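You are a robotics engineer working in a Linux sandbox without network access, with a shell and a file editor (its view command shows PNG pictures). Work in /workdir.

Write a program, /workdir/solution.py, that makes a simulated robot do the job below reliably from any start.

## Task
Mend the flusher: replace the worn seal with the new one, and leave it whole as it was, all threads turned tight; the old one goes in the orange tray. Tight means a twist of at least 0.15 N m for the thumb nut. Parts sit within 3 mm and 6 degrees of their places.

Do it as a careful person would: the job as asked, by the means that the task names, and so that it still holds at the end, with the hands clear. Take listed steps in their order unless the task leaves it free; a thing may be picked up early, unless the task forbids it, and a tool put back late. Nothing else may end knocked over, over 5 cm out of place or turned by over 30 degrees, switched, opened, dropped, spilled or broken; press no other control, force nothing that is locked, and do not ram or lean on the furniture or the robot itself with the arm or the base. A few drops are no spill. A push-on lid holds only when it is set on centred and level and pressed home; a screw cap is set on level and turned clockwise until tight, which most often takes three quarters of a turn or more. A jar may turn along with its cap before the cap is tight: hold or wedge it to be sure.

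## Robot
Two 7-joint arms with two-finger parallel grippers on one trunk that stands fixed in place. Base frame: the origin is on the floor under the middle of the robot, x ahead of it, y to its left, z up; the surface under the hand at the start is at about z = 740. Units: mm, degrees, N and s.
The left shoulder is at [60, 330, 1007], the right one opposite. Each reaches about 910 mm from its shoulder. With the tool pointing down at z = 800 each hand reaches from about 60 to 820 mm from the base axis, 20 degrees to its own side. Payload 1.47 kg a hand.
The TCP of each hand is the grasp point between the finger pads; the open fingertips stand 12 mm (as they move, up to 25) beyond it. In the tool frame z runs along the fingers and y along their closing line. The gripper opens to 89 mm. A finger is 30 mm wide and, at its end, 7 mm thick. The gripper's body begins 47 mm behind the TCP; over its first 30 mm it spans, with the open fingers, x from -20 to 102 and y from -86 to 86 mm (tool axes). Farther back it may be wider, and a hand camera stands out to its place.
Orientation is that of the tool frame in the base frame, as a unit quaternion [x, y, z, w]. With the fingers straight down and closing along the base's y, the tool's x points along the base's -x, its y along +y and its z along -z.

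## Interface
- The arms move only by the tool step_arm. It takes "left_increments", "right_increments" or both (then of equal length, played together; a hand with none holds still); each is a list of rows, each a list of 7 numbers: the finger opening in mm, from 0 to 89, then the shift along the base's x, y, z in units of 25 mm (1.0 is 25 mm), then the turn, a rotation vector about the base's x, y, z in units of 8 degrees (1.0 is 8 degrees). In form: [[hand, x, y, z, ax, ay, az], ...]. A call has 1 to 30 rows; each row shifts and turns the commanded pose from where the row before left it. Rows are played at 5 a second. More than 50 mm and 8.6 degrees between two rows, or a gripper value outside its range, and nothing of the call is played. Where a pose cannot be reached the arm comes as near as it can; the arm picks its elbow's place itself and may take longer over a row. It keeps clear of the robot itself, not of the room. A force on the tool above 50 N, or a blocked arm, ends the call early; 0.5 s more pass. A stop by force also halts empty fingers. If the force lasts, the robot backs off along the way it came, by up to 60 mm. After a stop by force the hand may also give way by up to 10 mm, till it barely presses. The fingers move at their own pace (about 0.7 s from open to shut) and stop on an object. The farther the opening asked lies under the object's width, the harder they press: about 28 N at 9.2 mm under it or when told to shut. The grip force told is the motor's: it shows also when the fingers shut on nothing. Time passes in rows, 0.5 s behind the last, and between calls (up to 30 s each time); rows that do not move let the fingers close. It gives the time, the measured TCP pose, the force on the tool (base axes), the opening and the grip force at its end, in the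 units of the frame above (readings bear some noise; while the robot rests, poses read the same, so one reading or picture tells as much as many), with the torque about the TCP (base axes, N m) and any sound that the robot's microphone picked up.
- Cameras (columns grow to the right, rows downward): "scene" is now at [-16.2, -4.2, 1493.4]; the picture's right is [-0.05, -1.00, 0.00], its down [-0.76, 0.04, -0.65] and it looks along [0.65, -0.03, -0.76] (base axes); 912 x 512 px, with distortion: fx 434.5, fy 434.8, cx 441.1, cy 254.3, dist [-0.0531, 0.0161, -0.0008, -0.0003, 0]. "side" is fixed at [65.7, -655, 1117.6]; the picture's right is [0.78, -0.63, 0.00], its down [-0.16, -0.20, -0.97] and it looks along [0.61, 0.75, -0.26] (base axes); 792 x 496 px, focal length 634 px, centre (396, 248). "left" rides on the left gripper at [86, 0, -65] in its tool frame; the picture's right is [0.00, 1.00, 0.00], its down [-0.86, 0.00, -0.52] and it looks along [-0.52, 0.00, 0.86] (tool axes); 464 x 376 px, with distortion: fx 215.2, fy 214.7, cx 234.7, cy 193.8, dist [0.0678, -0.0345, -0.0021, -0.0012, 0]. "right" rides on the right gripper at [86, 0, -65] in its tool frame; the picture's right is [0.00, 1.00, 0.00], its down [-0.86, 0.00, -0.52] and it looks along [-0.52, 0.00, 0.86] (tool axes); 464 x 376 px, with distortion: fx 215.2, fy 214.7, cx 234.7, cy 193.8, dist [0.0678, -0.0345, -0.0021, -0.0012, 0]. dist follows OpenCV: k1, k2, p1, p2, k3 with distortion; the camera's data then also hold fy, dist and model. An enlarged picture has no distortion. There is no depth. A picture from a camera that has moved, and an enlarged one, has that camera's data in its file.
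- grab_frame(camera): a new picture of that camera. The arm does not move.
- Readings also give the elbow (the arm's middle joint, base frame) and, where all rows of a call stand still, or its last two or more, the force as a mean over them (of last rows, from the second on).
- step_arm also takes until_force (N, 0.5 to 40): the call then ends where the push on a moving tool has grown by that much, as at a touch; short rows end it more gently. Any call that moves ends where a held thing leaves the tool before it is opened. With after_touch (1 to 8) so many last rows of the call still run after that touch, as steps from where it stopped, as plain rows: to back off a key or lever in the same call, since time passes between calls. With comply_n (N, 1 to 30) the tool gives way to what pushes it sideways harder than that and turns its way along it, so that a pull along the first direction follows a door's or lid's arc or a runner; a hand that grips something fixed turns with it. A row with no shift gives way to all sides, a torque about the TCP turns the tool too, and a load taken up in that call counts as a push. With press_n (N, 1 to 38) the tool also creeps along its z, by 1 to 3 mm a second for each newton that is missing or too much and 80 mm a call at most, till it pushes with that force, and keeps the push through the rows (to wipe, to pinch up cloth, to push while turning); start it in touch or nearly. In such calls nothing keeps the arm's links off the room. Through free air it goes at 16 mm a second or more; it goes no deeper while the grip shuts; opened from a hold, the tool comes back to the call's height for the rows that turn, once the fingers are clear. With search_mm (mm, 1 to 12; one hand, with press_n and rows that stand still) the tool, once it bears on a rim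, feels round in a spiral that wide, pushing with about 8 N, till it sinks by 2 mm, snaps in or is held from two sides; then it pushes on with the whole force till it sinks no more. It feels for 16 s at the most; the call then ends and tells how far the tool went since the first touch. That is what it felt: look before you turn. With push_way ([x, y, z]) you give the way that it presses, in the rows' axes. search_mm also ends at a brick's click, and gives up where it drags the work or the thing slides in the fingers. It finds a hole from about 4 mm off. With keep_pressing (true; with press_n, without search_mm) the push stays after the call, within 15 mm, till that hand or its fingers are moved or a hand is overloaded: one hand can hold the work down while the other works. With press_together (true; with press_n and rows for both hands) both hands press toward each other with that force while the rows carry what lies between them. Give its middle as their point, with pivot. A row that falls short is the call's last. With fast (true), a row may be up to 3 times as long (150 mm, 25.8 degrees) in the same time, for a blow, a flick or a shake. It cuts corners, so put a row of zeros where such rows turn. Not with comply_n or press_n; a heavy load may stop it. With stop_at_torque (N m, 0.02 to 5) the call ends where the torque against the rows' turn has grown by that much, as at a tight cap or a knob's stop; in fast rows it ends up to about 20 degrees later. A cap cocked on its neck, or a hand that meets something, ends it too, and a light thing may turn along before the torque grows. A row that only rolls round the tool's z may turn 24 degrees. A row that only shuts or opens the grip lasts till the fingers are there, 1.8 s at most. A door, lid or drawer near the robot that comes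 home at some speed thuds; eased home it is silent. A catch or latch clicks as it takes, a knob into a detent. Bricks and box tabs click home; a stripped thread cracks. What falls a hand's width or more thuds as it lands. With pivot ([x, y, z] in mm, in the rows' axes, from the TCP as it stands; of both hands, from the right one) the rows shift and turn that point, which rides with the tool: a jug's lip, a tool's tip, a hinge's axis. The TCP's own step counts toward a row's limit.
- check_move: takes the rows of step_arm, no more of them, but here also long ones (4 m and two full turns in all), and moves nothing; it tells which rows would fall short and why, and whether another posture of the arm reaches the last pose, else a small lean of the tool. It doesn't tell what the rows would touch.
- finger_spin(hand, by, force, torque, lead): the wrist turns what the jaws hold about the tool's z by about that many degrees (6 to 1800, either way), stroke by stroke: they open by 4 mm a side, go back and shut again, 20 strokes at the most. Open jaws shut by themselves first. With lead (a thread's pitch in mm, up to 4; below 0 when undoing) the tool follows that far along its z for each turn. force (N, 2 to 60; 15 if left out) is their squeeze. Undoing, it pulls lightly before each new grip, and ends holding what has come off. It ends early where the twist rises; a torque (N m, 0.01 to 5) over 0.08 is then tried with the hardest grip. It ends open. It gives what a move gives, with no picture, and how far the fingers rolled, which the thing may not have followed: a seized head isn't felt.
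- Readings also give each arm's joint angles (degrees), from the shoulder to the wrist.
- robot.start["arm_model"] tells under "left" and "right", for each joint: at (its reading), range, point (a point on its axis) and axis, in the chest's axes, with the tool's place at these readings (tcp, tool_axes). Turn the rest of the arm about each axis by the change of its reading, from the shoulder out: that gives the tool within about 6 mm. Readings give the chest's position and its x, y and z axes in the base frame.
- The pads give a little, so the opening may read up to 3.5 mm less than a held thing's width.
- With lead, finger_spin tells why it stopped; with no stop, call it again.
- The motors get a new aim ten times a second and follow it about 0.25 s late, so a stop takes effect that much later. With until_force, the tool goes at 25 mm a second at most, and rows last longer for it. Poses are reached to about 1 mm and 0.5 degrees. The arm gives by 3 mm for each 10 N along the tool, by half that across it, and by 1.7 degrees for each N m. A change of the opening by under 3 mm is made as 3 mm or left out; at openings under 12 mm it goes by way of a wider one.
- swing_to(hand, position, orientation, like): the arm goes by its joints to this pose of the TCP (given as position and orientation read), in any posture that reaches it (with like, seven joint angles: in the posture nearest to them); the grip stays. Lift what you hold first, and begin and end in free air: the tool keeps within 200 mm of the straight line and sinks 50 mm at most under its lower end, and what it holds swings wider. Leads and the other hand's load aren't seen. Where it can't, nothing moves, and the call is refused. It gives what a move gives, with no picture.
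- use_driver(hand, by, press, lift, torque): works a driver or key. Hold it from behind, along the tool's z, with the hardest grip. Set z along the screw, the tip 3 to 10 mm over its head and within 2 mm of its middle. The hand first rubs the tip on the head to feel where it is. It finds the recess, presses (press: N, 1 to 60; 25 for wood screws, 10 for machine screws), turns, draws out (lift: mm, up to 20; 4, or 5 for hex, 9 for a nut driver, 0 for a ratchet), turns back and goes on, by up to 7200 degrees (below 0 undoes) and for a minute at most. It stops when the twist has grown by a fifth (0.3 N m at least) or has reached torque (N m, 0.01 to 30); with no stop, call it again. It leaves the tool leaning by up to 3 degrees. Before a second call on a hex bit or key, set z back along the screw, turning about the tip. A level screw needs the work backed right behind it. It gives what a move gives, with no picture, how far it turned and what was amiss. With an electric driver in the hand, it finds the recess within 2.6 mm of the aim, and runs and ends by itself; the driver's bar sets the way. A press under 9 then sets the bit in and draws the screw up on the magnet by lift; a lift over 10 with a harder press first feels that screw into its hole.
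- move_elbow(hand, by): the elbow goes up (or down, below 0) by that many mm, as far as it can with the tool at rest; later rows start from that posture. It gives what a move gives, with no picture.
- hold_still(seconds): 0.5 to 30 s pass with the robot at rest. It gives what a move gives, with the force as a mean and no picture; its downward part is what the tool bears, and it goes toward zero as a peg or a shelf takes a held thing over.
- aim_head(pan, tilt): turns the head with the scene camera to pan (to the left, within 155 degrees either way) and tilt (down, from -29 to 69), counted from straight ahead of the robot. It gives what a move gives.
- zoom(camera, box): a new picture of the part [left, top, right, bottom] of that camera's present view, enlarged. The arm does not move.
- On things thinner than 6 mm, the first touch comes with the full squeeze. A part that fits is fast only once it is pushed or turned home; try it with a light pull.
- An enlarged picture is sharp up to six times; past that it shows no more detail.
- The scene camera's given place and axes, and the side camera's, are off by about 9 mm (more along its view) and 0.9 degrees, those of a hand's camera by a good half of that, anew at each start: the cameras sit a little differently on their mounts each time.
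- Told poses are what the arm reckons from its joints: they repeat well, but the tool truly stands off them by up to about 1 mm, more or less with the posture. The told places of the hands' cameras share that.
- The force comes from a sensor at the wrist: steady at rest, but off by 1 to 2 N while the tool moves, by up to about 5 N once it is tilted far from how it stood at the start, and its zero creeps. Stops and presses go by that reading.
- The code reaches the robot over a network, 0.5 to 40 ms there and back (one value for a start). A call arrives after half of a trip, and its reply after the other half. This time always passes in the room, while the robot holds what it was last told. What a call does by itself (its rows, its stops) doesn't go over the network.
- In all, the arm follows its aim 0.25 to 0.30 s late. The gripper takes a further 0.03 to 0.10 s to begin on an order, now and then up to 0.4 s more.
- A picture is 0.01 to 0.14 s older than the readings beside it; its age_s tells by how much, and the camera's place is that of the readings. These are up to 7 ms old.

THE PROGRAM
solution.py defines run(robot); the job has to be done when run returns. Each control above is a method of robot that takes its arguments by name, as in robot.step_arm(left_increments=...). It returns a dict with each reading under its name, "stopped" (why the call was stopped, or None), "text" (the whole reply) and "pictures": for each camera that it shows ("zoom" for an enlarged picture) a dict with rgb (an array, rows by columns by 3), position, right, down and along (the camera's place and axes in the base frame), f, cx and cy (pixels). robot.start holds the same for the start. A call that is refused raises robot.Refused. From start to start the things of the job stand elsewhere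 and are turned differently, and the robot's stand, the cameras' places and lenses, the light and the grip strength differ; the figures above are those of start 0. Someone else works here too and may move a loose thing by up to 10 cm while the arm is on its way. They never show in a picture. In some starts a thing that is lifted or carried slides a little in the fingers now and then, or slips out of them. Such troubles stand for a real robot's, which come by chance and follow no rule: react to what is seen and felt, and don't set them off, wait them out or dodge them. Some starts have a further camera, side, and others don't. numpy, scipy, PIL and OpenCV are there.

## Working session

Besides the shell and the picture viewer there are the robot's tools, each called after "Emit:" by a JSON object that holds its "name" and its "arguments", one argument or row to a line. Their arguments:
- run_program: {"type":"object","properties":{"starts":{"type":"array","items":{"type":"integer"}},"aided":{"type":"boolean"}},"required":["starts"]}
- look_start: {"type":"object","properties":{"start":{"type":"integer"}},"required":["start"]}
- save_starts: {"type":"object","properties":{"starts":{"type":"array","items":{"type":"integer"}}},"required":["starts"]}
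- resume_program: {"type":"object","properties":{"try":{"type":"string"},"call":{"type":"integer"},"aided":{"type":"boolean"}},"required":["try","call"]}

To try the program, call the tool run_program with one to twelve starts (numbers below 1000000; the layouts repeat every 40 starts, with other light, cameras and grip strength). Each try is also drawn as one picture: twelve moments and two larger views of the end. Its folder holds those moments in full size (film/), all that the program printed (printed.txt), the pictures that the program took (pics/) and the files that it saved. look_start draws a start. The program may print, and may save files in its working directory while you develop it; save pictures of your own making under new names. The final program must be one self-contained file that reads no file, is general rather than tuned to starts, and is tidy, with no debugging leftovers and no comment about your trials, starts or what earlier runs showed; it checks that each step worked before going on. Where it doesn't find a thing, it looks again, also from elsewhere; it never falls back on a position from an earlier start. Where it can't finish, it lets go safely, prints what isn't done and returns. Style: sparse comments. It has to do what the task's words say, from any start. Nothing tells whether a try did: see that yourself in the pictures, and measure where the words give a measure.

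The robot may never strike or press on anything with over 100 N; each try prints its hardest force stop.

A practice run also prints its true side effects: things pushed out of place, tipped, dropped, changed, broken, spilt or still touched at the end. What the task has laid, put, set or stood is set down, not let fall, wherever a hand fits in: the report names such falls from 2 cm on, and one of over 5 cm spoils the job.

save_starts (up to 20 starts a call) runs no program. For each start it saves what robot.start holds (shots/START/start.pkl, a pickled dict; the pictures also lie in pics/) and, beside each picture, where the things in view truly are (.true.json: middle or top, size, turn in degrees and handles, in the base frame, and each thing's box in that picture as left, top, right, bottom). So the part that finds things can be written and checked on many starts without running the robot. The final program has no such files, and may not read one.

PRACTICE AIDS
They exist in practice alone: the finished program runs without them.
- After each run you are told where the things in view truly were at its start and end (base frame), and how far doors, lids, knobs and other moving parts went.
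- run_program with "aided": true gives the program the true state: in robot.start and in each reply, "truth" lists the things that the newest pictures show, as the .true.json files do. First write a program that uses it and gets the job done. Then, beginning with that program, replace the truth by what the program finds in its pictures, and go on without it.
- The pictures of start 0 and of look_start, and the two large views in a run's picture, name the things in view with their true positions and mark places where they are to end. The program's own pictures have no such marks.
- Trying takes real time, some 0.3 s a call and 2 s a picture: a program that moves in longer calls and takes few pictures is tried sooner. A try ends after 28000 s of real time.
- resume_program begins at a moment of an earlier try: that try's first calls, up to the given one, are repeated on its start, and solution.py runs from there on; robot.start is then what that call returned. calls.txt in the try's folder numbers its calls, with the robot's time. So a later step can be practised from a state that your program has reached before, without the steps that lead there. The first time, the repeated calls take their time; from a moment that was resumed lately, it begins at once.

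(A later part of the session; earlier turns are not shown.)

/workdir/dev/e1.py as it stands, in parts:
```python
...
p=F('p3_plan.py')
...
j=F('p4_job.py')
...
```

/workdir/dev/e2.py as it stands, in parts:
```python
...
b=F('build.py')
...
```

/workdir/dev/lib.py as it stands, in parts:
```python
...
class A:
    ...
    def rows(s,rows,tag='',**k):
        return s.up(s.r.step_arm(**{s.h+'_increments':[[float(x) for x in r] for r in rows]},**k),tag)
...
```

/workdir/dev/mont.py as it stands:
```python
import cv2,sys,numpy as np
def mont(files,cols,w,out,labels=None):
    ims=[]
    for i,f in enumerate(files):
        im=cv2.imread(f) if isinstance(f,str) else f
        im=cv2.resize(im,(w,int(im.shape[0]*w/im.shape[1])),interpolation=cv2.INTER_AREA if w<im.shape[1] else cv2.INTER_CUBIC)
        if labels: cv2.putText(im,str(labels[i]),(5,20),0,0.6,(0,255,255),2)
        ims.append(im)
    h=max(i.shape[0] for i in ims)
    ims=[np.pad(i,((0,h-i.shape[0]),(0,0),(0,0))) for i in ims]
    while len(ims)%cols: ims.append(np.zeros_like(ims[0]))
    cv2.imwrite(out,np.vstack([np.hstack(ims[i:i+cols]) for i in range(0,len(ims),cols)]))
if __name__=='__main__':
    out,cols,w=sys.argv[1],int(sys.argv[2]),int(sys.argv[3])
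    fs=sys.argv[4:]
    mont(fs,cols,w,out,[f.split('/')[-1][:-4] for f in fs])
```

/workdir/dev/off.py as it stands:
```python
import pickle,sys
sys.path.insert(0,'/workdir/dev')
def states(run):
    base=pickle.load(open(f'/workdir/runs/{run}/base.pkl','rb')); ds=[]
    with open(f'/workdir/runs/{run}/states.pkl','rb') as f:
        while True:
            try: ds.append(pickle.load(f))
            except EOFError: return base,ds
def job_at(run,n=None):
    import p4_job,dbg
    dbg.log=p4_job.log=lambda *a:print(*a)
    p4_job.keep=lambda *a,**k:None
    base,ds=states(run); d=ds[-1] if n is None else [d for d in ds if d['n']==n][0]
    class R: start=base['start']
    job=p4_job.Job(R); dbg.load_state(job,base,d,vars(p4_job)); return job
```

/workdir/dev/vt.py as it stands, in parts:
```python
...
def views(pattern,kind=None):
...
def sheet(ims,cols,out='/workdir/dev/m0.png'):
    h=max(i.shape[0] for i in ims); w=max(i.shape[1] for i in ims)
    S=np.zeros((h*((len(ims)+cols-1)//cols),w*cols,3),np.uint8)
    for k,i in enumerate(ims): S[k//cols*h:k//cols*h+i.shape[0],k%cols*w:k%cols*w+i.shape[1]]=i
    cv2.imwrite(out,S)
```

Emit:
{"name": "run_program", "arguments": {
  "starts": [320,321,322,323,324,325,330,333],
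  "aided": true
}}

```text
start 320: the program ran to its end; ended at 1218 s after 645 calls; force stops 0; side effects: none; picture: runs/054_start320/film.png
truly, at the start (base frame, mm): valve seat middle [621.0, 203.0, 813.0], turned -110.0 degrees; new seal middle [638.0, 368.0, 757.0], turned -81.0 degrees; valve cage middle [621.0, 203.0, 816.0], turned -110.0 degrees; thumb nut middle [621.0, 203.0, 864.0], turned -110.0 degrees; rod cap middle [621.0, 203.0, 884.0], turned -110.0 degrees; worn seal middle [621.0, 203.0, 793.0], turned -110.0 degrees; orange tray top [595.0, -285.0, 744.0], turned -90.0 degrees; scrap tray middle [595.0, -285.0, 752.0], turned -90.0 degrees
truly, at the end (base frame, mm): valve seat middle [620.0, 203.0, 813.0], turned -112.0 degrees; new seal middle [621.0, 203.0, 793.0], turned -99.0 degrees; valve cage middle [620.0, 203.0, 816.0], turned -112.0 degrees; thumb nut middle [620.0, 203.0, 864.0], turned -85.0 degrees; rod cap middle [620.0, 203.0, 884.0], turned -113.0 degrees; worn seal middle [595.0, -284.0, 747.0], turned -147.0 degrees; orange tray top [595.0, -285.0, 744.0], turned -89.0 degrees
Trying again: test.
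Trying again: the lift tube isn't where it was.
Trying again: the thumb nut slides past its thread, so it is upside down.
The thumb nut is tight at 0.32 N m.

start 321: the program ran to its end; ended at 1089 s after 570 calls; force stops 0; side effects: none; picture: runs/054_start321/film.png
truly, at the start (base frame, mm): valve seat middle [580.0, 204.0, 813.0], turned -86.0 degrees; new seal middle [621.0, 348.0, 757.0], turned -99.0 degrees; valve cage middle [580.0, 204.0, 816.0], turned -86.0 degrees; thumb nut middle [580.0, 204.0, 864.0], turned -86.0 degrees; rod cap middle [580.0, 204.0, 884.0], turned -86.0 degrees; orange tray top [596.0, -309.0, 744.0], turned -98.0 degrees; spares tray middle [621.0, 348.0, 749.0], turned -99.0 degrees
truly, at the end (base frame, mm): valve seat middle [580.0, 204.0, 813.0], turned -86.0 degrees; valve cage middle [581.0, 204.0, 816.0], turned -87.0 degrees; thumb nut middle [580.0, 204.0, 864.0], turned -156.0 degrees; rod cap middle [580.0, 204.0, 884.0], turned -86.0 degrees; worn seal middle [597.0, -308.0, 747.0], turned -122.0 degrees; orange tray top [597.0, -310.0, 744.0], turned -98.0 degrees
truly, parts that move: green mailer left front ear turns from 90 (shut) to 0 (open) degrees: -0 at the start, -0 to -0 on the way, -0 at the end; green mailer front wall turns from 90 (shut) to 0 (open) degrees: 0 at the start, 0 to 0 on the way, 0 at the end
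Trying again: test.
The thumb nut is tight at 0.31 N m.

start 322: the program ran to its end; ended at 1166 s after 591 calls; force stops 0; side effects: none; picture: runs/054_start322/film.png
truly, at the start (base frame, mm): valve seat middle [513.0, 275.0, 813.0], turned -137.0 degrees; new seal middle [640.0, 441.0, 757.0], turned -93.0 degrees; valve cage middle [513.0, 275.0, 816.0], turned -137.0 degrees; thumb nut middle [513.0, 275.0, 864.0], turned -137.0 degrees; rod cap middle [513.0, 275.0, 884.0], turned -137.0 degrees; worn seal middle [513.0, 275.0, 793.0], turned -137.0 degrees; orange tray top [627.0, -190.0, 744.0], turned -98.0 degrees; scrap tray middle [627.0, -190.0, 752.0], turned -98.0 degrees
truly, at the end (base frame, mm): valve seat middle [513.0, 275.0, 813.0], turned -142.0 degrees; new seal middle [513.0, 275.0, 793.0], turned -96.0 degrees; valve cage middle [513.0, 275.0, 816.0], turned -142.0 degrees; thumb nut middle [513.0, 275.0, 864.0], turned -154.0 degrees; rod cap middle [513.0, 275.0, 884.0], turned -138.0 degrees; worn seal middle [627.0, -189.0, 747.0], turned -173.0 degrees; orange tray top [627.0, -190.0, 744.0], turned -98.0 degrees
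Trying again: test.
The thumb nut is tight at 0.35 N m.

start 323: the program ran to its end; ended at 1056 s after 570 calls; force stops 0; side effects: none; picture: runs/054_start323/film.png
truly, at the start (base frame, mm): valve seat middle [493.0, -13.0, 813.0], turned -128.0 degrees; new seal middle [712.0, 362.0, 757.0], turned -103.0 degrees; valve cage middle [493.0, -13.0, 816.0], turned -128.0 degrees; thumb nut middle [493.0, -13.0, 864.0], turned -128.0 degrees; rod cap middle [493.0, -13.0, 884.0], turned -128.0 degrees; worn seal middle [493.0, -13.0, 793.0], turned -128.0 degrees; orange tray top [718.0, -264.0, 744.0], turned -111.0 degrees
truly, at the end (base frame, mm): valve seat middle [493.0, -13.0, 813.0], turned -128.0 degrees; new seal middle [494.0, -14.0, 793.0], turned -145.0 degrees; valve cage middle [494.0, -13.0, 816.0], turned -128.0 degrees; thumb nut middle [368.0, 8.0, 746.0], turned -81.0 degrees; rod cap middle [410.0, -152.0, 749.0], turned -143.0 degrees; worn seal middle [718.0, -263.0, 747.0], turned -159.0 degrees; orange tray top [718.0, -264.0, 744.0], turned -111.0 degrees
Trying again: test.
Trying again: the thumb nut doesn't hold still.
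Trying again: the thumb nut doesn't hold still.
Stopped: the thumb nut doesn't hold still.
Not done: the thumb nut isn't in its place.
Not done: the rod cap isn't in its place.

start 324: the program ran to its end; ended at 1158 s after 607 calls; force stops 0; side effects: none; picture: runs/054_start324/film.png
truly, at the start (base frame, mm): valve seat middle [499.0, 89.0, 813.0], turned -127.0 degrees; new seal middle [592.0, 313.0, 757.0], turned -89.0 degrees; valve cage middle [499.0, 89.0, 816.0], turned -127.0 degrees; thumb nut middle [499.0, 89.0, 864.0], turned -127.0 degrees; rod cap middle [499.0, 89.0, 884.0], turned -127.0 degrees; worn seal middle [499.0, 89.0, 793.0], turned -127.0 degrees; orange tray top [609.0, -265.0, 744.0], turned -92.0 degrees
truly, at the end (base frame, mm): valve seat middle [499.0, 89.0, 813.0], turned -127.0 degrees; new seal middle [499.0, 88.0, 793.0], turned -96.0 degrees; valve cage middle [499.0, 88.0, 816.0], turned -127.0 degrees; thumb nut middle [499.0, 89.0, 864.0], turned -65.0 degrees; rod cap middle [499.0, 89.0, 884.0], turned -130.0 degrees; worn seal middle [610.0, -263.0, 747.0], turned -152.0 degrees; orange tray top [609.0, -266.0, 744.0], turned -92.0 degrees
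Trying again: test.
The thumb nut is tight at 0.30 N m.

start 325: the program ran to its end; ended at 1110 s after 554 calls; force stops 0; side effects: none; picture: runs/054_start325/film.png
truly, at the start (base frame, mm): valve seat middle [492.0, 195.0, 813.0], turned -118.0 degrees; new seal middle [669.0, 330.0, 757.0], turned -113.0 degrees; valve cage middle [492.0, 195.0, 816.0], turned -118.0 degrees; thumb nut middle [492.0, 195.0, 864.0], turned -118.0 degrees; rod cap middle [492.0, 195.0, 884.0], turned -118.0 degrees; worn seal middle [492.0, 195.0, 793.0], turned -118.0 degrees; orange tray top [667.0, -206.0, 744.0], turned -116.0 degrees; spares tray middle [669.0, 330.0, 749.0], turned -113.0 degrees
truly, at the end (base frame, mm): valve seat middle [492.0, 195.0, 813.0], turned -118.0 degrees; new seal middle [492.0, 194.0, 793.0], turned -111.0 degrees; valve cage middle [492.0, 194.0, 816.0], turned -119.0 degrees; thumb nut middle [492.0, 195.0, 864.0], turned -132.0 degrees; rod cap middle [492.0, 195.0, 884.0], turned -120.0 degrees; worn seal middle [669.0, -203.0, 747.0], turned -143.0 degrees; orange tray top [668.0, -206.0, 744.0], turned -116.0 degrees
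Trying again: test.
The thumb nut is tight at 0.32 N m.

start 330: the program ran to its end; ended at 1024 s after 541 calls; force stops 0; side effects: none; picture: runs/054_start330/film.png
truly, at the start (base frame, mm): valve seat middle [699.0, -96.0, 813.0], turned 108.0 degrees; new seal middle [742.0, -518.0, 757.0], turned 88.0 degrees; valve cage middle [699.0, -96.0, 816.0], turned 108.0 degrees; thumb nut middle [699.0, -96.0, 864.0], turned 108.0 degrees; rod cap middle [699.0, -96.0, 884.0], turned 108.0 degrees; worn seal middle [699.0, -96.0, 793.0], turned 108.0 degrees; orange tray top [686.0, 121.0, 744.0], turned 100.0 degrees; flusher leaflet middle [443.0, -158.0, 873.0], turned 93.0 degrees
truly, at the end (base frame, mm): valve seat middle [699.0, -96.0, 813.0], turned 108.0 degrees; new seal middle [699.0, -96.0, 793.0], turned 169.0 degrees; lift tube middle [699.0, -96.0, 823.0], turned 108.0 degrees; valve cage middle [699.0, -96.0, 816.0], turned 83.0 degrees; thumb nut middle [431.0, -651.0, 746.0], turned 46.0 degrees; rod cap middle [671.0, -250.0, 749.0], turned 96.0 degrees; worn seal middle [687.0, 124.0, 747.0], turned 123.0 degrees; orange tray top [686.0, 121.0, 744.0], turned 100.0 degrees; linen cloth middle [432.0, -1000.0, 880.0], its own corners [[247.0, -851.0, 880.0], [245.0, -1134.0, 880.0], [608.0, -1143.0, 880.0], [611.0, -860.0, 880.0]], 100% lying open; ironing board middle [350.0, -1000.0, 439.0], turned 0.0 degrees; spares tray middle [742.0, -518.0, 749.0], turned 88.0 degrees
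Trying again: test.
Trying again: something is in the hand's way.
Trying again: the right arm has no clear path.
Trying again: the right arm has no clear path.
Stopped: the right arm has no clear path.
While clearing the right hand: the right arm has no clear path.
Not done: the thumb nut isn't in its place.
Not done: the rod cap isn't in its place.

start 333: the program ran to its end; ended at 909 s after 460 calls; force stops 0; side effects: fv nut on the floor; picture: runs/054_start333/film.png
truly, at the start (base frame, mm): valve seat middle [656.0, -115.0, 813.0], turned 146.0 degrees; new seal middle [699.0, -523.0, 757.0], turned 97.0 degrees; valve cage middle [656.0, -115.0, 816.0], turned 146.0 degrees; thumb nut middle [656.0, -115.0, 864.0], turned 146.0 degrees; rod cap middle [656.0, -115.0, 884.0], turned 146.0 degrees; worn seal middle [656.0, -115.0, 793.0], turned 146.0 degrees; orange tray top [653.0, 106.0, 744.0], turned 81.0 degrees; flusher leaflet middle [447.0, -141.0, 873.0], turned 89.0 degrees
truly, at the end (base frame, mm): valve seat middle [656.0, -115.0, 813.0], turned 146.0 degrees; new seal middle [657.0, -115.0, 793.0], turned 178.0 degrees; lift tube middle [657.0, -115.0, 823.0], turned 146.0 degrees; valve cage middle [656.0, -115.0, 816.0], turned 146.0 degrees; thumb nut middle [67.0, -1018.0, 6.0], turned 56.0 degrees; rod cap middle [650.0, -270.0, 749.0], turned 132.0 degrees; worn seal middle [656.0, 111.0, 747.0], turned 156.0 degrees; orange tray top [653.0, 106.0, 744.0], turned 81.0 degrees
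truly, parts that move: green mailer right outer wall turns from 90 (shut) to 0 (open) degrees: -0 at the start, -0 to -0 on the way, -0 at the end; green mailer right inner wall turns from 90 (shut) to 0 (open) degrees: 0 at the start, 0 to 0 on the way, 0 at the end
Trying again: test.
Trying again: something is in the hand's way.
Trying again: something is in the hand's way.
Stopped: something is in the hand's way.
Not done: the thumb nut isn't in its place.
Not done: the rod cap isn't in its place.
```

```bash
cd /workdir/runs; for s in 320 323 330 333; do echo == $s; sed -n '/HOOK flips/,$p' 054_start$s/log.txt | grep -E "HOOK|nut|TROUBLE|ends" | grep -v -E "STEP|level|#" | sed 's/np.float64//g' | cut -c1-170 | head -60; done
```

```text
== 320
[198 477s] HOOK flips thumb nut
[203 489s]   spot thumb nut 8 1 (0.56, (0.0), ([ 0.,  0., -1.]), 'err [-0.8  0.6  0. ]')
[206 494s]   grip thumb nut 29.6 [-0.3  1.6  1. ]
[211 500s]   hold thumb nut 0.51 [-0.2 -0.2 -0.4] | 0.66 [ 0.1 -0.1 -1.1] [-1.6 -0.6  1.1] SLID true err [-6.7 -0.5  5.3] tilt 90
[213 502s]   down thumb nut 18.7 [ 0.1 -2.1  2.2]
[214 503s] HOOK trouble there is no flat top under the thumb nut
[214 503s] HOOK flips float
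[219 510s]   hold thumb nut 0.62 [0.2 1.3 0.4] | 0.62 [0.2 1.3 0.5] [ 0.2  0.2 -0.1]  true err [-3.9  5.4  5.3] tilt 92
[222 514s]   down thumb nut 6.4 [-0.7 -2.9  0.1]
[226 518s]   spot thumb nut 8 1 (0.57, (0.0), ([ 0.5, -0.9,  0. ]), 'err [-1.8  0.7  0.7] tilt 90')
[229 522s] HOOK trouble the left arm didn't get where it was sent (fell short)
[229 522s] HOOK done
[229 522s] TROUBLE test
[274 587s] TROUBLE the lift tube isn't where it was
[424 793s]   spot thumb nut 8 1 (0.55, (-0.1), ([ 0.5, -0.9, -0. ]), 'err [-0.8 -0.3  0.5] tilt 90')
[427 798s]   grip thumb nut 29.9 [0.2 1.5 1.8]
[432 804s]   hold thumb nut 0.57 [-0.5  1.2 -0.6] | 0.68 [-2.7  1.3  4.5] [-5.8 -0.2 -7.1]  true err [-0.1  1.   0.6] tilt 180
[435 809s]   down thumb nut 6.2 [-0.8 -2.7  0.5]
[439 813s]   spot thumb nut 8 1 (0.65, (0.0), ([0., 0., 1.]), 'err [-0.2  0.4  0. ] tilt 180')
[442 816s]   spot thumb nut 8 1 (0.58, (0.0), ([0., 0., 1.]), 'err [-0.5  0.1  0. ] tilt 180')
[445 821s]   grip thumb nut 29.9 [0.2 0.2 0.8]
[453 828s]   hold thumb nut 0.52 [-0.5  0.3 -0. ] | 0.56 [-0.5  0.5  0. ] [ 0.1 -1.3  0. ]  true err [-1.2  0.7 -0.4] tilt 179
[456 833s]    caught thumb nut -2.0 [0. 0. 0.] [0.4 0.  0. ] [-0.3  0.3  1. ]
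[460 840s] TROUBLE the thumb nut slides past its thread, so it is upside down
[466 849s]   hold thumb nut 0.41 [ 0.3  0.3 -0. ] | 0.5 [ 0.7  0.2 -0.6] [ 2.5  2.  -0.1]  true err [-0.4  0.7 11.4] tilt 179
[469 855s]   down thumb nut -0.0 [0.  0.4 0.6]
[473 859s]   spot thumb nut 8 14 (0.56, (0.0), ([0., 0., 1.]), 'err [-0.6  0.1  0. ] tilt 180')
[473 859s]   ends thumb nut True 0.87 7.8 0.58 err [-0.6  0.1] tilt 180
[476 863s]   spot thumb nut 8 14 (0.58, (0.0), ([0., 0., 1.]), 'err [-0.7  0.4  0. ] tilt 180')
[476 863s]   ends thumb nut True 0.99 7.3 0.91 err [-0.7  0.4] tilt 180
[479 869s]   grip thumb nut 29.9 [-0.9 -3.3  0.7]
[484 874s]   hold thumb nut 0.42 [ 1.7  0.6 -0.8] | 0.71 [-2.6  0.6  4.4] [ 2.1 -0.1  2.8] SLID true err [ 0.3 -0.7  4.9] tilt 90
[487 879s]   down thumb nut 1.9 [-0.4  1.8  2.3]
[491 883s]   spot thumb nut 8 14 (0.55, (-0.0), ([-0.6,  0.8,  0. ]), 'err [-0.8 -0.2  0.3] tilt 90')
[491 883s]   ends thumb nut False 0.54 8.9 0.06 err [ 2.7 -5.1] tilt 90
[494 888s]   spot thumb nut 8 14 (0.64, (-0.0), ([-0.6,  0.8, -0. ]), 'err [-0.7  0.8  0.3] tilt 90')
[494 888s]   ends thumb nut False 0.99 7.0 0.04 err [ 3.1 -3.8] tilt 90
[497 891s]   spot thumb nut 8 14 (0.62, (-0.0), ([-0.6,  0.8, -0. ]), 'err [-0.8  0.6  0.3] tilt 90')
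[497 891s]   ends thumb nut False 0.98 7.0 0.03 err [ 3.1 -4. ] tilt 90
[500 896s]   grip thumb nut 29.9 [-1.  -2.7  0.4]
[505 903s]   hold thumb nut 0.4 [ 2.2  0.6 -1.4] | 0.67 [1.3 0.9 0.4] [ 0.1 -0.6 -0. ] SLID true err [-0.1 -0.5  0.3] tilt 1
[508 908s]   down thumb nut 5.4 [0.1 1.4 2.6]
[512 911s]   spot thumb nut 8 14 (0.58, (0.0), ([0., 0., 1.]), 'err [-0.7  1.   0. ]')
[512 911s]   ends thumb nut False 0.58 8.6 0.06 err [-0.7  1. ]
[515 915s]   spot thumb nut 8 14 (0.58, (0.0), ([0., 0., 1.]), 'err [-0.5  0.9  0. ]')
[515 915s]   ends thumb nut True 0.87 7.7 0.02 err [-0.5  0.9]
[518 921s]   grip thumb nut 29.9 [0.1 0.6 0.8]
[526 928s]   hold thumb nut 0.62 [-0.8  0.4 -0.1] | 0.66 [-0.2  0.4 -0.7] [-0.   0.1  0. ]  true err [-1.7  1.2 -0. ]
[529 933s]    caught thumb nut -2.2 [0. 0. 0.] [-0.2  0.5  0. ] [-0.2 -0.3  0. ]
[532 936s]    on thumb nut -0.1 [0.1 0.6 0.6]
== 323
[219 505s] HOOK flips thumb nut
[228 529s]   spot thumb nut 8 1 (0.71, (0.0), ([ 0.,  0., -1.]), 'err [-1.7  0.8  0. ]')
[231 534s]   grip thumb nut 30.0 [ 0.7 -0.5  0. ]
[236 541s]   hold thumb nut 0.25 [-1.4  0.4  0.8] | 0.71 [-2.1 -0.6  4.3] [ 0.1 -0.8  0.2] SLID true err [2.7 1.9 6. ] tilt 91
[239 547s]   down thumb nut 0.4 [ 0.4 -0.2  1. ]
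[243 550s]   spot thumb nut 8 1 (0.59, (0.0), ([-0.9, -0.4,  0. ]), 'err [0.1 0.2 0.5] tilt 90')
[246 555s]   spot thumb nut 8 1 (0.62, (0.0), ([-0.9, -0.4,  0. ]), 'err [-0.9 -0.4  0.3] tilt 90')
[249 560s]   grip thumb nut 30.0 [ 1.2 -0.5  0.3]
[255 567s]   hold thumb nut 0.54 [ 2.  -0.4 -1.2] | 0.62 [ 2.4 -0.4 -1.4] [-0.2 -1.   0.1]  true err [2.1 1.5 0.7] tilt 179
[258 572s]   down thumb nut 6.2 [ 0.4 -0.3  0.6]
[262 576s]   spot thumb nut 8 1 (0.58, (0.0), ([0., 0., 1.]), 'err [-0.9  0.5  0. ] tilt 180')
[262 576s] HOOK flips float
[332 659s] HOOK done
[332 659s] TROUBLE test
[338 666s]   spot thumb nut 150 1 0.0
[338 666s]   spot thumb nut 150 12 (0.6, (-0.1), ([-0.1,  1. , -0. ]), 'err [-122.3  -79.6    8.3] tilt 180')
[400 773s]   ends float True 0.84 6.5 0.76 err [0.2 0.5] tilt 180
[403 777s]   ends float True 1.0 6.3 0.97 err [-1.5  1.5] tilt 180
[418 797s]   ends float False 0.49 7.1 0.02 err [  9.4 -10.5] tilt 90
[421 803s]   ends float False 0.99 7.7 0.01 err [  8.3 -10.3] tilt 90
[437 824s]   ends float False 0.49 6.9 0.04 err [-0.2  0.3]
[440 828s]   ends float True 0.83 6.5 0.02 err [-1.   0.7]
[496 904s]   spot thumb nut 8 14 (0.45, (-0.7), ([-0.7,  0.7, -0. ]), 'err [-131.5  -86.4    8. ] tilt 180')
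[496 904s]   ends thumb nut False 0.99 7.4 0.0 err [-127.2  -90.6] tilt 180
[506 925s]   spot thumb nut 8 14 0.0
[507 925s]   spot thumb nut 30 14 (0.63, (-0.3), ([-0.7,  0.7, -0. ]), 'err [-154.3  -98.     8.2] tilt 180')
[507 925s]   ends thumb nut False 0.99 5.9 0.01 err [-150.1 -102.3] tilt 180
[510 932s]   spot thumb nut 8 14 (0.36, (-0.9), ([-0.7,  0.7, -0.1]), 'err [-163.  -105.5    7.9] tilt 180')
[510 932s]   ends thumb nut False 0.99 7.5 0.01 err [-158.8 -109.7] tilt 180
[513 935s]   spot thumb nut 8 14 (0.44, (-1.7), ([ 0.2,  1. , -0.1]), 'err [-171.  -114.1    7. ] tilt 180')
[513 935s]   ends thumb nut False 0.99 7.4 0.0 err [-172.5 -120. ] tilt 180
[513 935s] TROUBLE the thumb nut doesn't hold still
[524 965s]   spot thumb nut 8 14 (0.49, (-0.7), ([-0.7,  0.7, -0.1]), 'err [-170.1 -117.8    8. ] tilt 180')
[524 965s]   ends thumb nut False 0.99 7.5 0.01 err [-165.8 -122.1] tilt 180
[534 987s]   spot thumb nut 8 14 (0.53, (-1.8), ([-0.7,  0.7, -0.1]), 'err [-179.6 -125.3    6.9] tilt 180')
[534 987s]   ends thumb nut False 0.99 7.4 0.0 err [-175.3 -129.5] tilt 180
[538 991s]   spot thumb nut 8 14 (0.49, (-0.4), ([-0.7,  0.7, -0. ]), 'err [-188.  -123.7    8.1] tilt 180')
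[538 991s]   ends thumb nut False 1.0 7.6 0.01 err [-183.7 -127.9] tilt 180
[541 994s]   spot thumb nut 8 14 (0.38, (-1.0), ([-0.7,  0.7, -0.1]), 'err [-190.9 -127.2    7.9] tilt 180')
[541 994s]   ends thumb nut False 0.99 7.4 0.0 err [-186.7 -131.5] tilt 180
[541 994s] TROUBLE the thumb nut doesn't hold still
[544 996s]   spot thumb nut 8 14 (0.53, (-0.4), ([ 0.3,  1. , -0. ]), 'err [-181.8 -134.3    8.1] tilt 180')
[544 996s]   ends thumb nut False 0.98 7.4 0.0 err [-183.4 -140.1] tilt 180
[554 1026s]   spot thumb nut 8 14 (0.49, (-0.6), ([-0.7,  0.7, -0. ]), 'err [-178.4 -133.6    8. ] tilt 180')
[554 1026s]   ends thumb nut False 0.99 7.6 0.01 err [-174.2 -137.8] tilt 180
[563 1045s]   spot thumb nut 8 14 (0.42, (-1.1), ([-0.7,  0.7, -0.1]), 'err [-184.7 -136.1    7.6] tilt 180')
[563 1045s]   ends thumb nut False 0.99 7.5 0.0 err [-180.5 -140.3] tilt 180
[566 1048s]   spot thumb nut 8 14 (0.48, (-1.3), ([ 0.2,  1. , -0. ]), 'err [-176.5 -142.1    7.2] tilt 180')
[566 1048s]   ends thumb nut False 0.99 7.3 0.0 err [-178.  -147.9] tilt 180
[566 1048s] TROUBLE the thumb nut doesn't hold still
<run_path>.Trouble: the thumb nut doesn't hold still
== 330
[216 504s] HOOK flips thumb nut
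[225 530s]   spot thumb nut 8 1 (0.57, (0.0), ([ 0.,  0., -1.]), 'err [-1.1  1.1  0. ]')
[228 535s]   grip thumb nut 28.9 [-0.7  0.8 -0.4]
[234 546s]   hold thumb nut 0.59 [-0.6 -0.6 -0. ] | 0.58 [-1.  -0.5  0.4] [-0.9 -1.  -0. ]  true err [-1.   1.3 12. ]
[237 552s]   down thumb nut 0.1 [-0.5  0.7 -0.1]
[241 555s]   spot thumb nut 8 1 (0.6, (0.0), ([ 0.,  0., -1.]), 'err [-0.7  1.6  0. ]')
[244 558s]   spot thumb nut 8 1 (0.59, (0.0), ([ 0.,  0., -1.]), 'err [-2.2  1.8  0. ]')
[247 563s]   grip thumb nut 28.9 [-0.3  0.1 -0.6]
[252 569s]   hold thumb nut 0.52 [-0.1 -0.1  0.3] | 0.74 [-4.2 -0.2  4.5] [ 3.6 -1.   4.6] SLID true err [1.3 0.3 5.3] tilt 90
[255 574s]   down thumb nut 1.7 [-0.4  0.4 -0.1]
[259 578s]   spot thumb nut 8 1 (0.59, (-0.1), ([-0.8,  0.6,  0.1]), 'err [1.2 0.4 0.7] tilt 90')
[263 584s]   spot thumb nut 8 1 (0.46, (0.0), ([-0.8,  0.6,  0. ]), 'err [-1.6  2.   0.6] tilt 90')
[266 588s]   grip thumb nut 30.0 [-0.6  0.  -0.4]
[272 595s]   hold thumb nut 0.44 [ 0.4 -0.4 -0.3] | 0.66 [ 0.4 -0.3  1. ] [-1.2  0.4  0.8] SLID true err [1.2 0.8 0.4] tilt 178
[275 601s]   down thumb nut 5.2 [-0.4  0.6  0. ]
[279 604s]   spot thumb nut 8 1 (0.59, (0.0), ([0., 0., 1.]), 'err [0.2 1.5 0. ] tilt 180')
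[279 604s] HOOK flips float
[348 707s] HOOK done
[348 707s] TROUBLE test
[354 713s]   spot thumb nut 150 1 0.0
[354 713s]   spot thumb nut 150 12 (0.47, (-0.2), ([ 1. ,  0.2, -0. ]), 'err [ -51.8 -138.4    8.5] tilt 180')
[419 851s]   ends float True 0.84 6.5 0.61 err [-0.2  0.5] tilt 180
[423 856s]   ends float True 1.0 6.3 0.62 err [-1.9  1.7] tilt 180
[441 883s]   ends float False 0.53 6.9 0.02 err [10.3 -5. ] tilt 90
[446 894s]   ends float False 0.97 7.2 0.02 err [ 9.2 -6.1] tilt 90
[462 918s]   ends float False 0.55 6.5 0.22 err [-0.7  1.4]
[465 921s]   ends float True 0.83 6.3 0.02 err [-1.2  1.4]
[525 1021s] TROUBLE something is in the hand's way
[529 1021s] TROUBLE the right arm has no clear path
[533 1021s] TROUBLE the right arm has no clear path
[537 1021s] TROUBLE the right arm has no clear path
== 333
[220 507s] HOOK flips thumb nut
[229 531s]   spot thumb nut 8 1 (0.63, (0.0), ([ 0.,  0., -1.]), 'err [-0.3 -1.   0. ]')
[232 536s]   grip thumb nut 29.5 [ 0.1 -0.2 -0.1]
[239 550s]   hold thumb nut 0.55 [-0.6  0.2 -0. ] | 0.61 [-0.6  0.3  0.1] [-1.4 -0.9 -0. ]  true err [-1.6  0.4 11.5]
[242 556s]   down thumb nut -0.1 [ 0.2 -0.1  0.1]
[246 559s]   spot thumb nut 8 1 (0.59, (0.0), ([ 0., -0., -1.]), 'err [-1.  -0.6  0.1]')
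[249 563s]   spot thumb nut 8 1 (0.62, (0.0), ([ 0., -0., -1.]), 'err [-1.6  0.1  0.1]')
[252 568s]   grip thumb nut 29.5 [ 0.4 -0.3  0.1]
[257 573s]   hold thumb nut 0.64 [-0.2  0.2  0.2] | 0.8 [-2.5  0.1  2.6] [3.6 0.1 4.6] SLID true err [ 0.6 -1.7  6.1] tilt 90
[259 575s]   down thumb nut 31.5 [-0.1  0.8  1.4]
[260 576s] HOOK trouble there is no flat top under the thumb nut
[260 576s] HOOK flips float
[262 581s] HOOK trouble the thumb nut had to be put down where it was
[262 581s] HOOK done
[262 581s] TROUBLE test
[265 584s]   spot thumb nut 150 1 0.0
[265 584s]   spot thumb nut 150 12 (0.62, (0.0), ([-1. ,  0.1,  0.1]), 'err [391.1 191.9 748.7] tilt 180')
[453 897s] TROUBLE something is in the hand's way
[455 901s] TROUBLE something is in the hand's way
[457 905s] TROUBLE something is in the hand's way
```

```bash
cd /workdir/runs; grep -h "  ends" 054_start*/log.txt | grep True | awk '{n=$4; sub(/.*True /,""); print n, $1,$2,$3,$NF}' | sort -k1,1 -k4,4n | column -c 200
```

```text
bash: column: command not found
```

```bash
cd /workdir/runs; awk '$1>=203 && $1<=230' 054_start320/trace.txt | cut -c1-250; echo; awk '$1>=252 && $1<=265' 054_start333/trace.txt | cut -c1-250; grep -h "  ends" 054_start*/log.txt | grep True | awk '{n=$4; sub(/.*True /,""); printf "%s:%s%s ", n,$3,($NF==180?"D":"")} END{print ""}'
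```

```text
204 489.9 step_arm left n1 g45 d[ 0.3 -0.1  0. ] p[495.4, 86.8, 833.6] F[0.1, 1.6, 1.3] T[-0.23, -0.05, 0.12] w45.2 j[22. 44. 10. 76. -6. 95.  4.] None []
205 493.0 step_arm left n13 g45 d[  0.1  -0.1 -62.2] p[495.8, 86.8, 771.2] F[0.0, 1.5, 1.1] T[-0.22, -0.07, 0.11] w45.2 j[22. 50. 10. 77. -6. 89.  4.] None []
206 494.1 step_arm left n1 g17 d[0. 0. 0.] p[495.7, 86.8, 771.0] F[-0.3, 1.6, 1.0] T[-0.21, -0.09, 0.1] w29.6 j[22. 50. 10. 77. -6. 89.  4.] None []
207 495.3 step_arm left n3 g17 d[ 0.  0. 30.] p[494.7, 86.7, 801.0] F[-0.1, 1.9, 1.0] T[-0.26, -0.08, 0.13] w29.6 j[22. 47. 10. 77. -6. 92.  4.] None []
209 498.5 step_arm left n13 g17 d[-9.8 17.4 -5.7] p[484.8, 102.9, 796.2] F[-0.2, -2.3, 1.5] T[0.12, 0.23, 0.21] w29.6 j[  58.   17.  -16.  139. -104.   40.  152.] None []
210 499.5 hold_still right n1 g0 d[0 0 0] p[330.4, -450.2, 1131.9] F[-0.4, 0.2, 0.4] T[-0.01, -0.05, 0.0] w88.7 j[-40. -34.  10. 120.   6.  94.  -7.] None []
212 500.6 step_arm left n1 g17 d[ 1.6  1.2 -7. ] p[486.3, 104.1, 789.1] F[0.2, -2.3, 1.8] T[0.1, 0.3, 0.22] w29.6 j[  58.   19.  -16.  139. -106.   42.  156.] None []
213 502.0 step_arm left n4 g17 d[  0.   0. -17.] p[486.5, 105.4, 777.8] F[0.1, -2.1, 2.2] T[0.05, 0.27, 0.21] w29.6 j[  58.   21.  -16.  138. -107.   42.  158.] stopped in row 4 (left hand): the force on the tool changed by as much as was asked; the 
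214 503.4 step_arm left n4 g17 d[ 0.   0.  16.3] p[486.6, 105.0, 794.5] F[0.2, -2.3, 1.5] T[0.11, 0.26, 0.23] w29.6 j[  58.   18.  -16.  139. -106.   42.  154.] None []
216 507.5 step_arm left n9 g17 d[-189.8 -133.9    0. ] p[297.0, -29.2, 794.3] F[-0.4, -3.1, -0.5] T[0.21, -0.08, 0.25] w29.6 j[ -38.   52.   75.  157. -167.   45.  116.] None []
217 508.9 move_elbow left n1 g0 d[0 0 0] p[296.5, -29.7, 794.3] F[-0.7, -2.9, -0.5] T[0.2, -0.1, 0.26] w29.6 j[ -22.   22.   71.  156. -173.   39.  153.] None ['left hand out of reach, approached as far as the arm can: row 1']
218 509.9 hold_still right n1 g0 d[0 0 0] p[330.4, -450.2, 1131.9] F[-0.5, 0.2, 0.3] T[-0.02, -0.07, 0.0] w88.7 j[-40. -34.  10. 120.   6.  94.  -7.] None []
220 510.8 step_arm left n1 g17 d[ 0.7  0.9 -5.1] p[296.8, -28.2, 789.2] F[-1.0, -3.0, -0.1] T[0.25, -0.08, 0.3] w29.6 j[ -22.   24.   70.  156. -173.   41.  150.] None []
221 512.2 step_arm left n4 g17 d[  0.1  -0.1 -17. ] p[297.0, -28.4, 771.9] F[-0.6, -2.9, -0.2] T[0.22, -0.07, 0.26] w29.6 j[ -20.   32.   64.  156. -175.   45.  145.] None []
222 514.2 step_arm left n23 g17 d[  0.   0. -27.] p[297.8, -28.6, 765.5] F[-0.7, -2.9, 0.1] T[0.19, -0.08, 0.25] w29.6 j[ -21.   36.   64.  155. -175.   46.  141.] stopped in row 8 (left hand): the force on the tool changed by as much as was asked; t
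223 515.2 step_arm left n1 g43 d[0. 0. 0.] p[297.8, -28.6, 765.5] F[-0.8, -2.8, -0.4] T[0.17, -0.09, 0.27] w43.5 j[ -21.   36.   64.  155. -175.   46.  141.] None []
224 516.7 step_arm left n5 g43 d[ 0.  0. 62.] p[297.8, -28.3, 827.9] F[-0.8, -2.9, -0.1] T[0.22, -0.08, 0.29] w43.5 j[ -42.   29.   88.  157. -167.   35.  140.] None []
225 517.7 hold_still right n1 g0 d[0 0 0] p[330.4, -450.1, 1131.9] F[-0.5, 0.2, 0.5] T[-0.02, -0.06, 0.0] w88.7 j[-40. -34.  10. 120.   6.  94.  -7.] None []
228 521.0 step_arm left n9 g60 d[ 97.9 113.5 304.1] p[395.3, 85.2, 1131.2] F[0.3, -2.6, -0.3] T[0.25, -0.01, 0.16] w59.5 j[-146.   17.  176.  110. -169.  -46.  174.] None []
229 521.7 step_arm left n10 g60 d[-65.5 364.9   0.1] p[391.4, 110.9, 1131.2] F[-1.1, -2.6, 0.2] T[0.28, -0.09, 0.2] w59.5 j[-147.   19.  174.  111. -169.  -50.  176.] None ['left hand out of reach, approached as far as the arm can: row 1 (row 1: join

252 567.8 step_arm right n1 g17 d[0. 0. 0.] p[402.2, -681.5, 768.0] F[0.4, -0.3, 0.1] T[0.08, 0.02, 0.01] w29.5 j[-66.  42.  21. 150.   5. -65. -16.] None []
253 568.9 step_arm right n3 g17 d[ 0.  0. 30.] p[402.0, -681.2, 798.0] F[0.3, -0.3, -0.4] T[0.04, -0.02, 0.02] w29.5 j[-67.  35.  22. 153.   6. -61. -15.] None []
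255 572.1 step_arm right n12 g17 d[ 23.2 -24.4   2.8] p[425.4, -705.6, 800.3] F[-0.1, 0.1, -0.2] T[0.01, -0.06, -0.01] w29.5 j[-34.  56. -21.  64.  14.  99.  -8.] None []
256 573.1 hold_still right n1 g0 d[0 0 0] p[425.3, -705.7, 800.4] F[-0.2, 0.2, -0.1] T[0.0, -0.07, -0.01] w29.5 j[-34.  55. -21.  64.  14.  98.  -8.] None []
258 574.0 step_arm right n1 g17 d[ 3.3 -3.3 -6. ] p[429.8, -709.6, 796.3] F[-1.9, 0.0, -0.1] T[0.01, -0.2, -0.1] w29.5 j[-37.  64. -20.  50.  14. 108.  -7.] None []
259 574.7 step_arm right n4 g17 d[ -1.1   0.5 -18.5] p[430.6, -708.8, 796.3] F[-0.1, 0.8, 1.4] T[-0.11, -0.14, 0.0] w29.5 j[-37.  65. -19.  48.  14. 110.  -7.] stopped in row 1 (right hand): the force on the tool changed by as much as was asked; the 
260 575.5 step_arm right n1 g17 d[-1.9 -0.3  3.5] p[430.2, -708.9, 795.9] F[-0.1, 0.9, -0.7] T[-0.06, -0.06, 0.03] w29.5 j[-37.  65. -20.  48.  14. 110.  -6.] stopped in row 1 (right hand): the force on the tool changed by as much as was asked; the c
261 580.0 step_arm right n12 g17 d[  0.    0.  -56.2] p[430.2, -708.9, 795.8] F[0.4, 0.5, -1.2] T[0.01, 0.01, 0.04] w29.5 j[-37.  65. -19.  48.  14. 110.  -6.] stopped in row 1 (right hand): the force on the tool changed by as much as was asked; the 
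262 581.0 step_arm right n1 g45 d[0. 0. 0.] p[429.1, -708.8, 796.5] F[0.5, 1.6, 0.7] T[-0.18, -0.04, 0.13] w45.5 j[-37.  65. -20.  48.  14. 110.  -7.] None []
263 582.8 step_arm right n6 g89 d[-14.9  14.5 140.2] p[413.2, -694.5, 936.3] F[0.2, -0.2, -0.2] T[0.05, -0.01, 0.02] w88.5 j[-20.  10. -27. 111.   6.  60.  -4.] None ['heard: thud, thud']
264 583.8 hold_still right n1 g0 d[0 0 0] p[413.3, -694.5, 936.6] F[0.2, -0.1, -0.3] T[0.03, -0.01, 0.02] w88.5 j[-20.  10. -27. 111.   6.  60.  -4.] None []
thumb:0.58D thumb:0.91D thumb:0.02 float:0.02 thumb:0.88D thumb:0.87D thumb:0.83D thumb:0.93D thumb:0.66D thumb:0.91D thumb:0.01 thumb:0.76D thumb:0.94D thumb:0.03 float:0.76D float:0.97D float:0.02 float:0.65D float:0.86D float:0.08 thumb:0.59D thumb:0.89D thumb:0.04 float:0.59D float:0.68D float:0.02 thumb:0.03 float:0.61D float:0.62D float:0.02 
```

```bash
cd /workdir/dev; cat > und.py <<'EOF'
from vt import *
ims=[]
for run,ns in (('054_start323',(338,496,507,513)),('054_start330',(354,)),('054_start333',(257,265))):
    for v,d in views(f'/workdir/runs/{run}/views.pkl'):
        if d['n'] in ns:
            im=cv2.resize(v.rgb.astype(np.uint8)[...,::-1],(500,405)); cv2.putText(im,f"{run} {d['kind']} {d['n']} {d.get('name')}",(5,18),0,0.55,(0,0,255),2); ims.append(im)
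print(len(ims)); sheet(ims,4)
EOF
PYTHONPATH=.:$PYTHONPATH python3 und.py
```

```text
7
```

View /workdir/dev/m0.png

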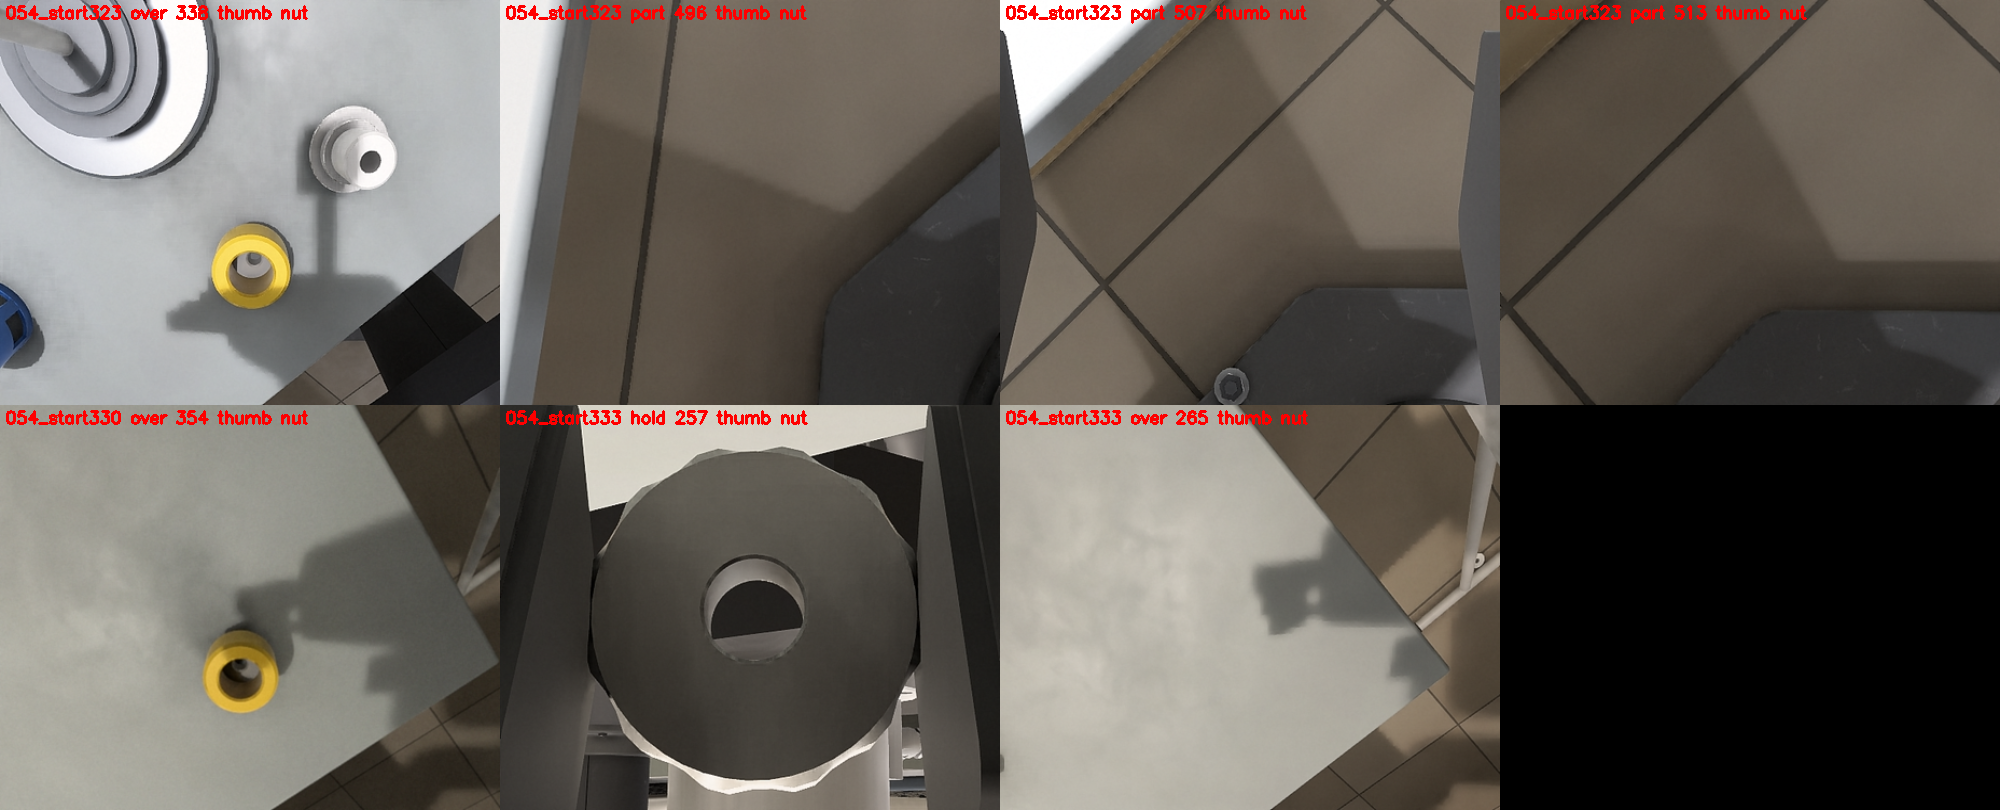

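```bash
cd /workdir/dev; grep -E "lift tube" ../runs/054_start320/log.txt | grep -E "spot|TROUBLE" | cut -c1-150; cat > hull.py <<'EOF'
from vt import *
import off
ims=[]; rows=[]
for f in sorted(glob.glob('/workdir/runs/05[0-4]_*/base.pkl')+glob.glob('/workdir/runs/049*/base.pkl')):
    run=f.split('/')[-2]; b,ds=off.states(run); places,edge=b['table']
    pts=places[edge>0][:,:2].astype(np.float32); h=cv2.convexHull(pts); (cx,cy),(w,l),a=cv2.minAreaRect(h)
    rows.append((run[4:],round(pts[:,0].min()),round(pts[:,0].max()),round(pts[:,1].min()),round(pts[:,1].max()),round(min(w,l)),round(max(w,l)),round(cv2.contourArea(h)/w/l,2)))
    im=np.zeros((150,220,3),np.uint8); px=lambda p:np.column_stack([110-p[:,1]/8,165-p[:,0]/8]).astype(np.int32)
    for u in px(pts): cv2.circle(im,tuple(map(int,u)),1,(120,120,120),-1)
    cv2.polylines(im,[px(h[:,0])],True,(0,255,0)); j=[d for d in ds if d['job']['flusher'] is not None][0]['job']
    for k,c in(('flusher',(255,0,0)),('tray',(0,128,255)),('spares',(0,0,255))): cv2.circle(im,tuple(map(int,px(j[k][None])[0])),5,c,-1)
    cv2.putText(im,run[9:],(2,12),0,0.45,(255,255,255)); ims.append(im)
print(np.percentile([r[1:] for r in rows],[0,10,50,90,100],axis=0)); sheet(ims,8)
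EOF
PYTHONPATH=.:$PYTHONPATH python3 hull.py
```

```text
[173 431s]   spot lift tube 8 1 (0.68, (0.0), ([0., 0., 1.]), 'err [-0.5  0.2  0. ]')
[273 587s]   spot lift tube 8 1 0.0
[274 587s]   spot lift tube 30 1 0.0
[274 587s] TROUBLE the lift tube isn't where it was
[277 590s]   spot lift tube 150 1 (0.67, (0.0), ([0., 0., 1.]), 'err [-1.9  0.2  0. ]')
[281 597s]   spot lift tube 8 27 (0.68, (0.0), ([0., 0., 1.]), 'err [-1.2  0.3  0. ]')
[[  30.    990.   -850.    350.    720.   1120.      0.85]
 [  76.   1016.   -850.    410.    766.   1140.      0.89]
 [ 270.   1110.   -540.    680.    980.   1180.      0.94]
 [ 310.   1450.   -410.    804.   1234.   1388.      0.99]
 [ 350.   1450.   -330.    850.   1400.   1700.      1.  ]]
```

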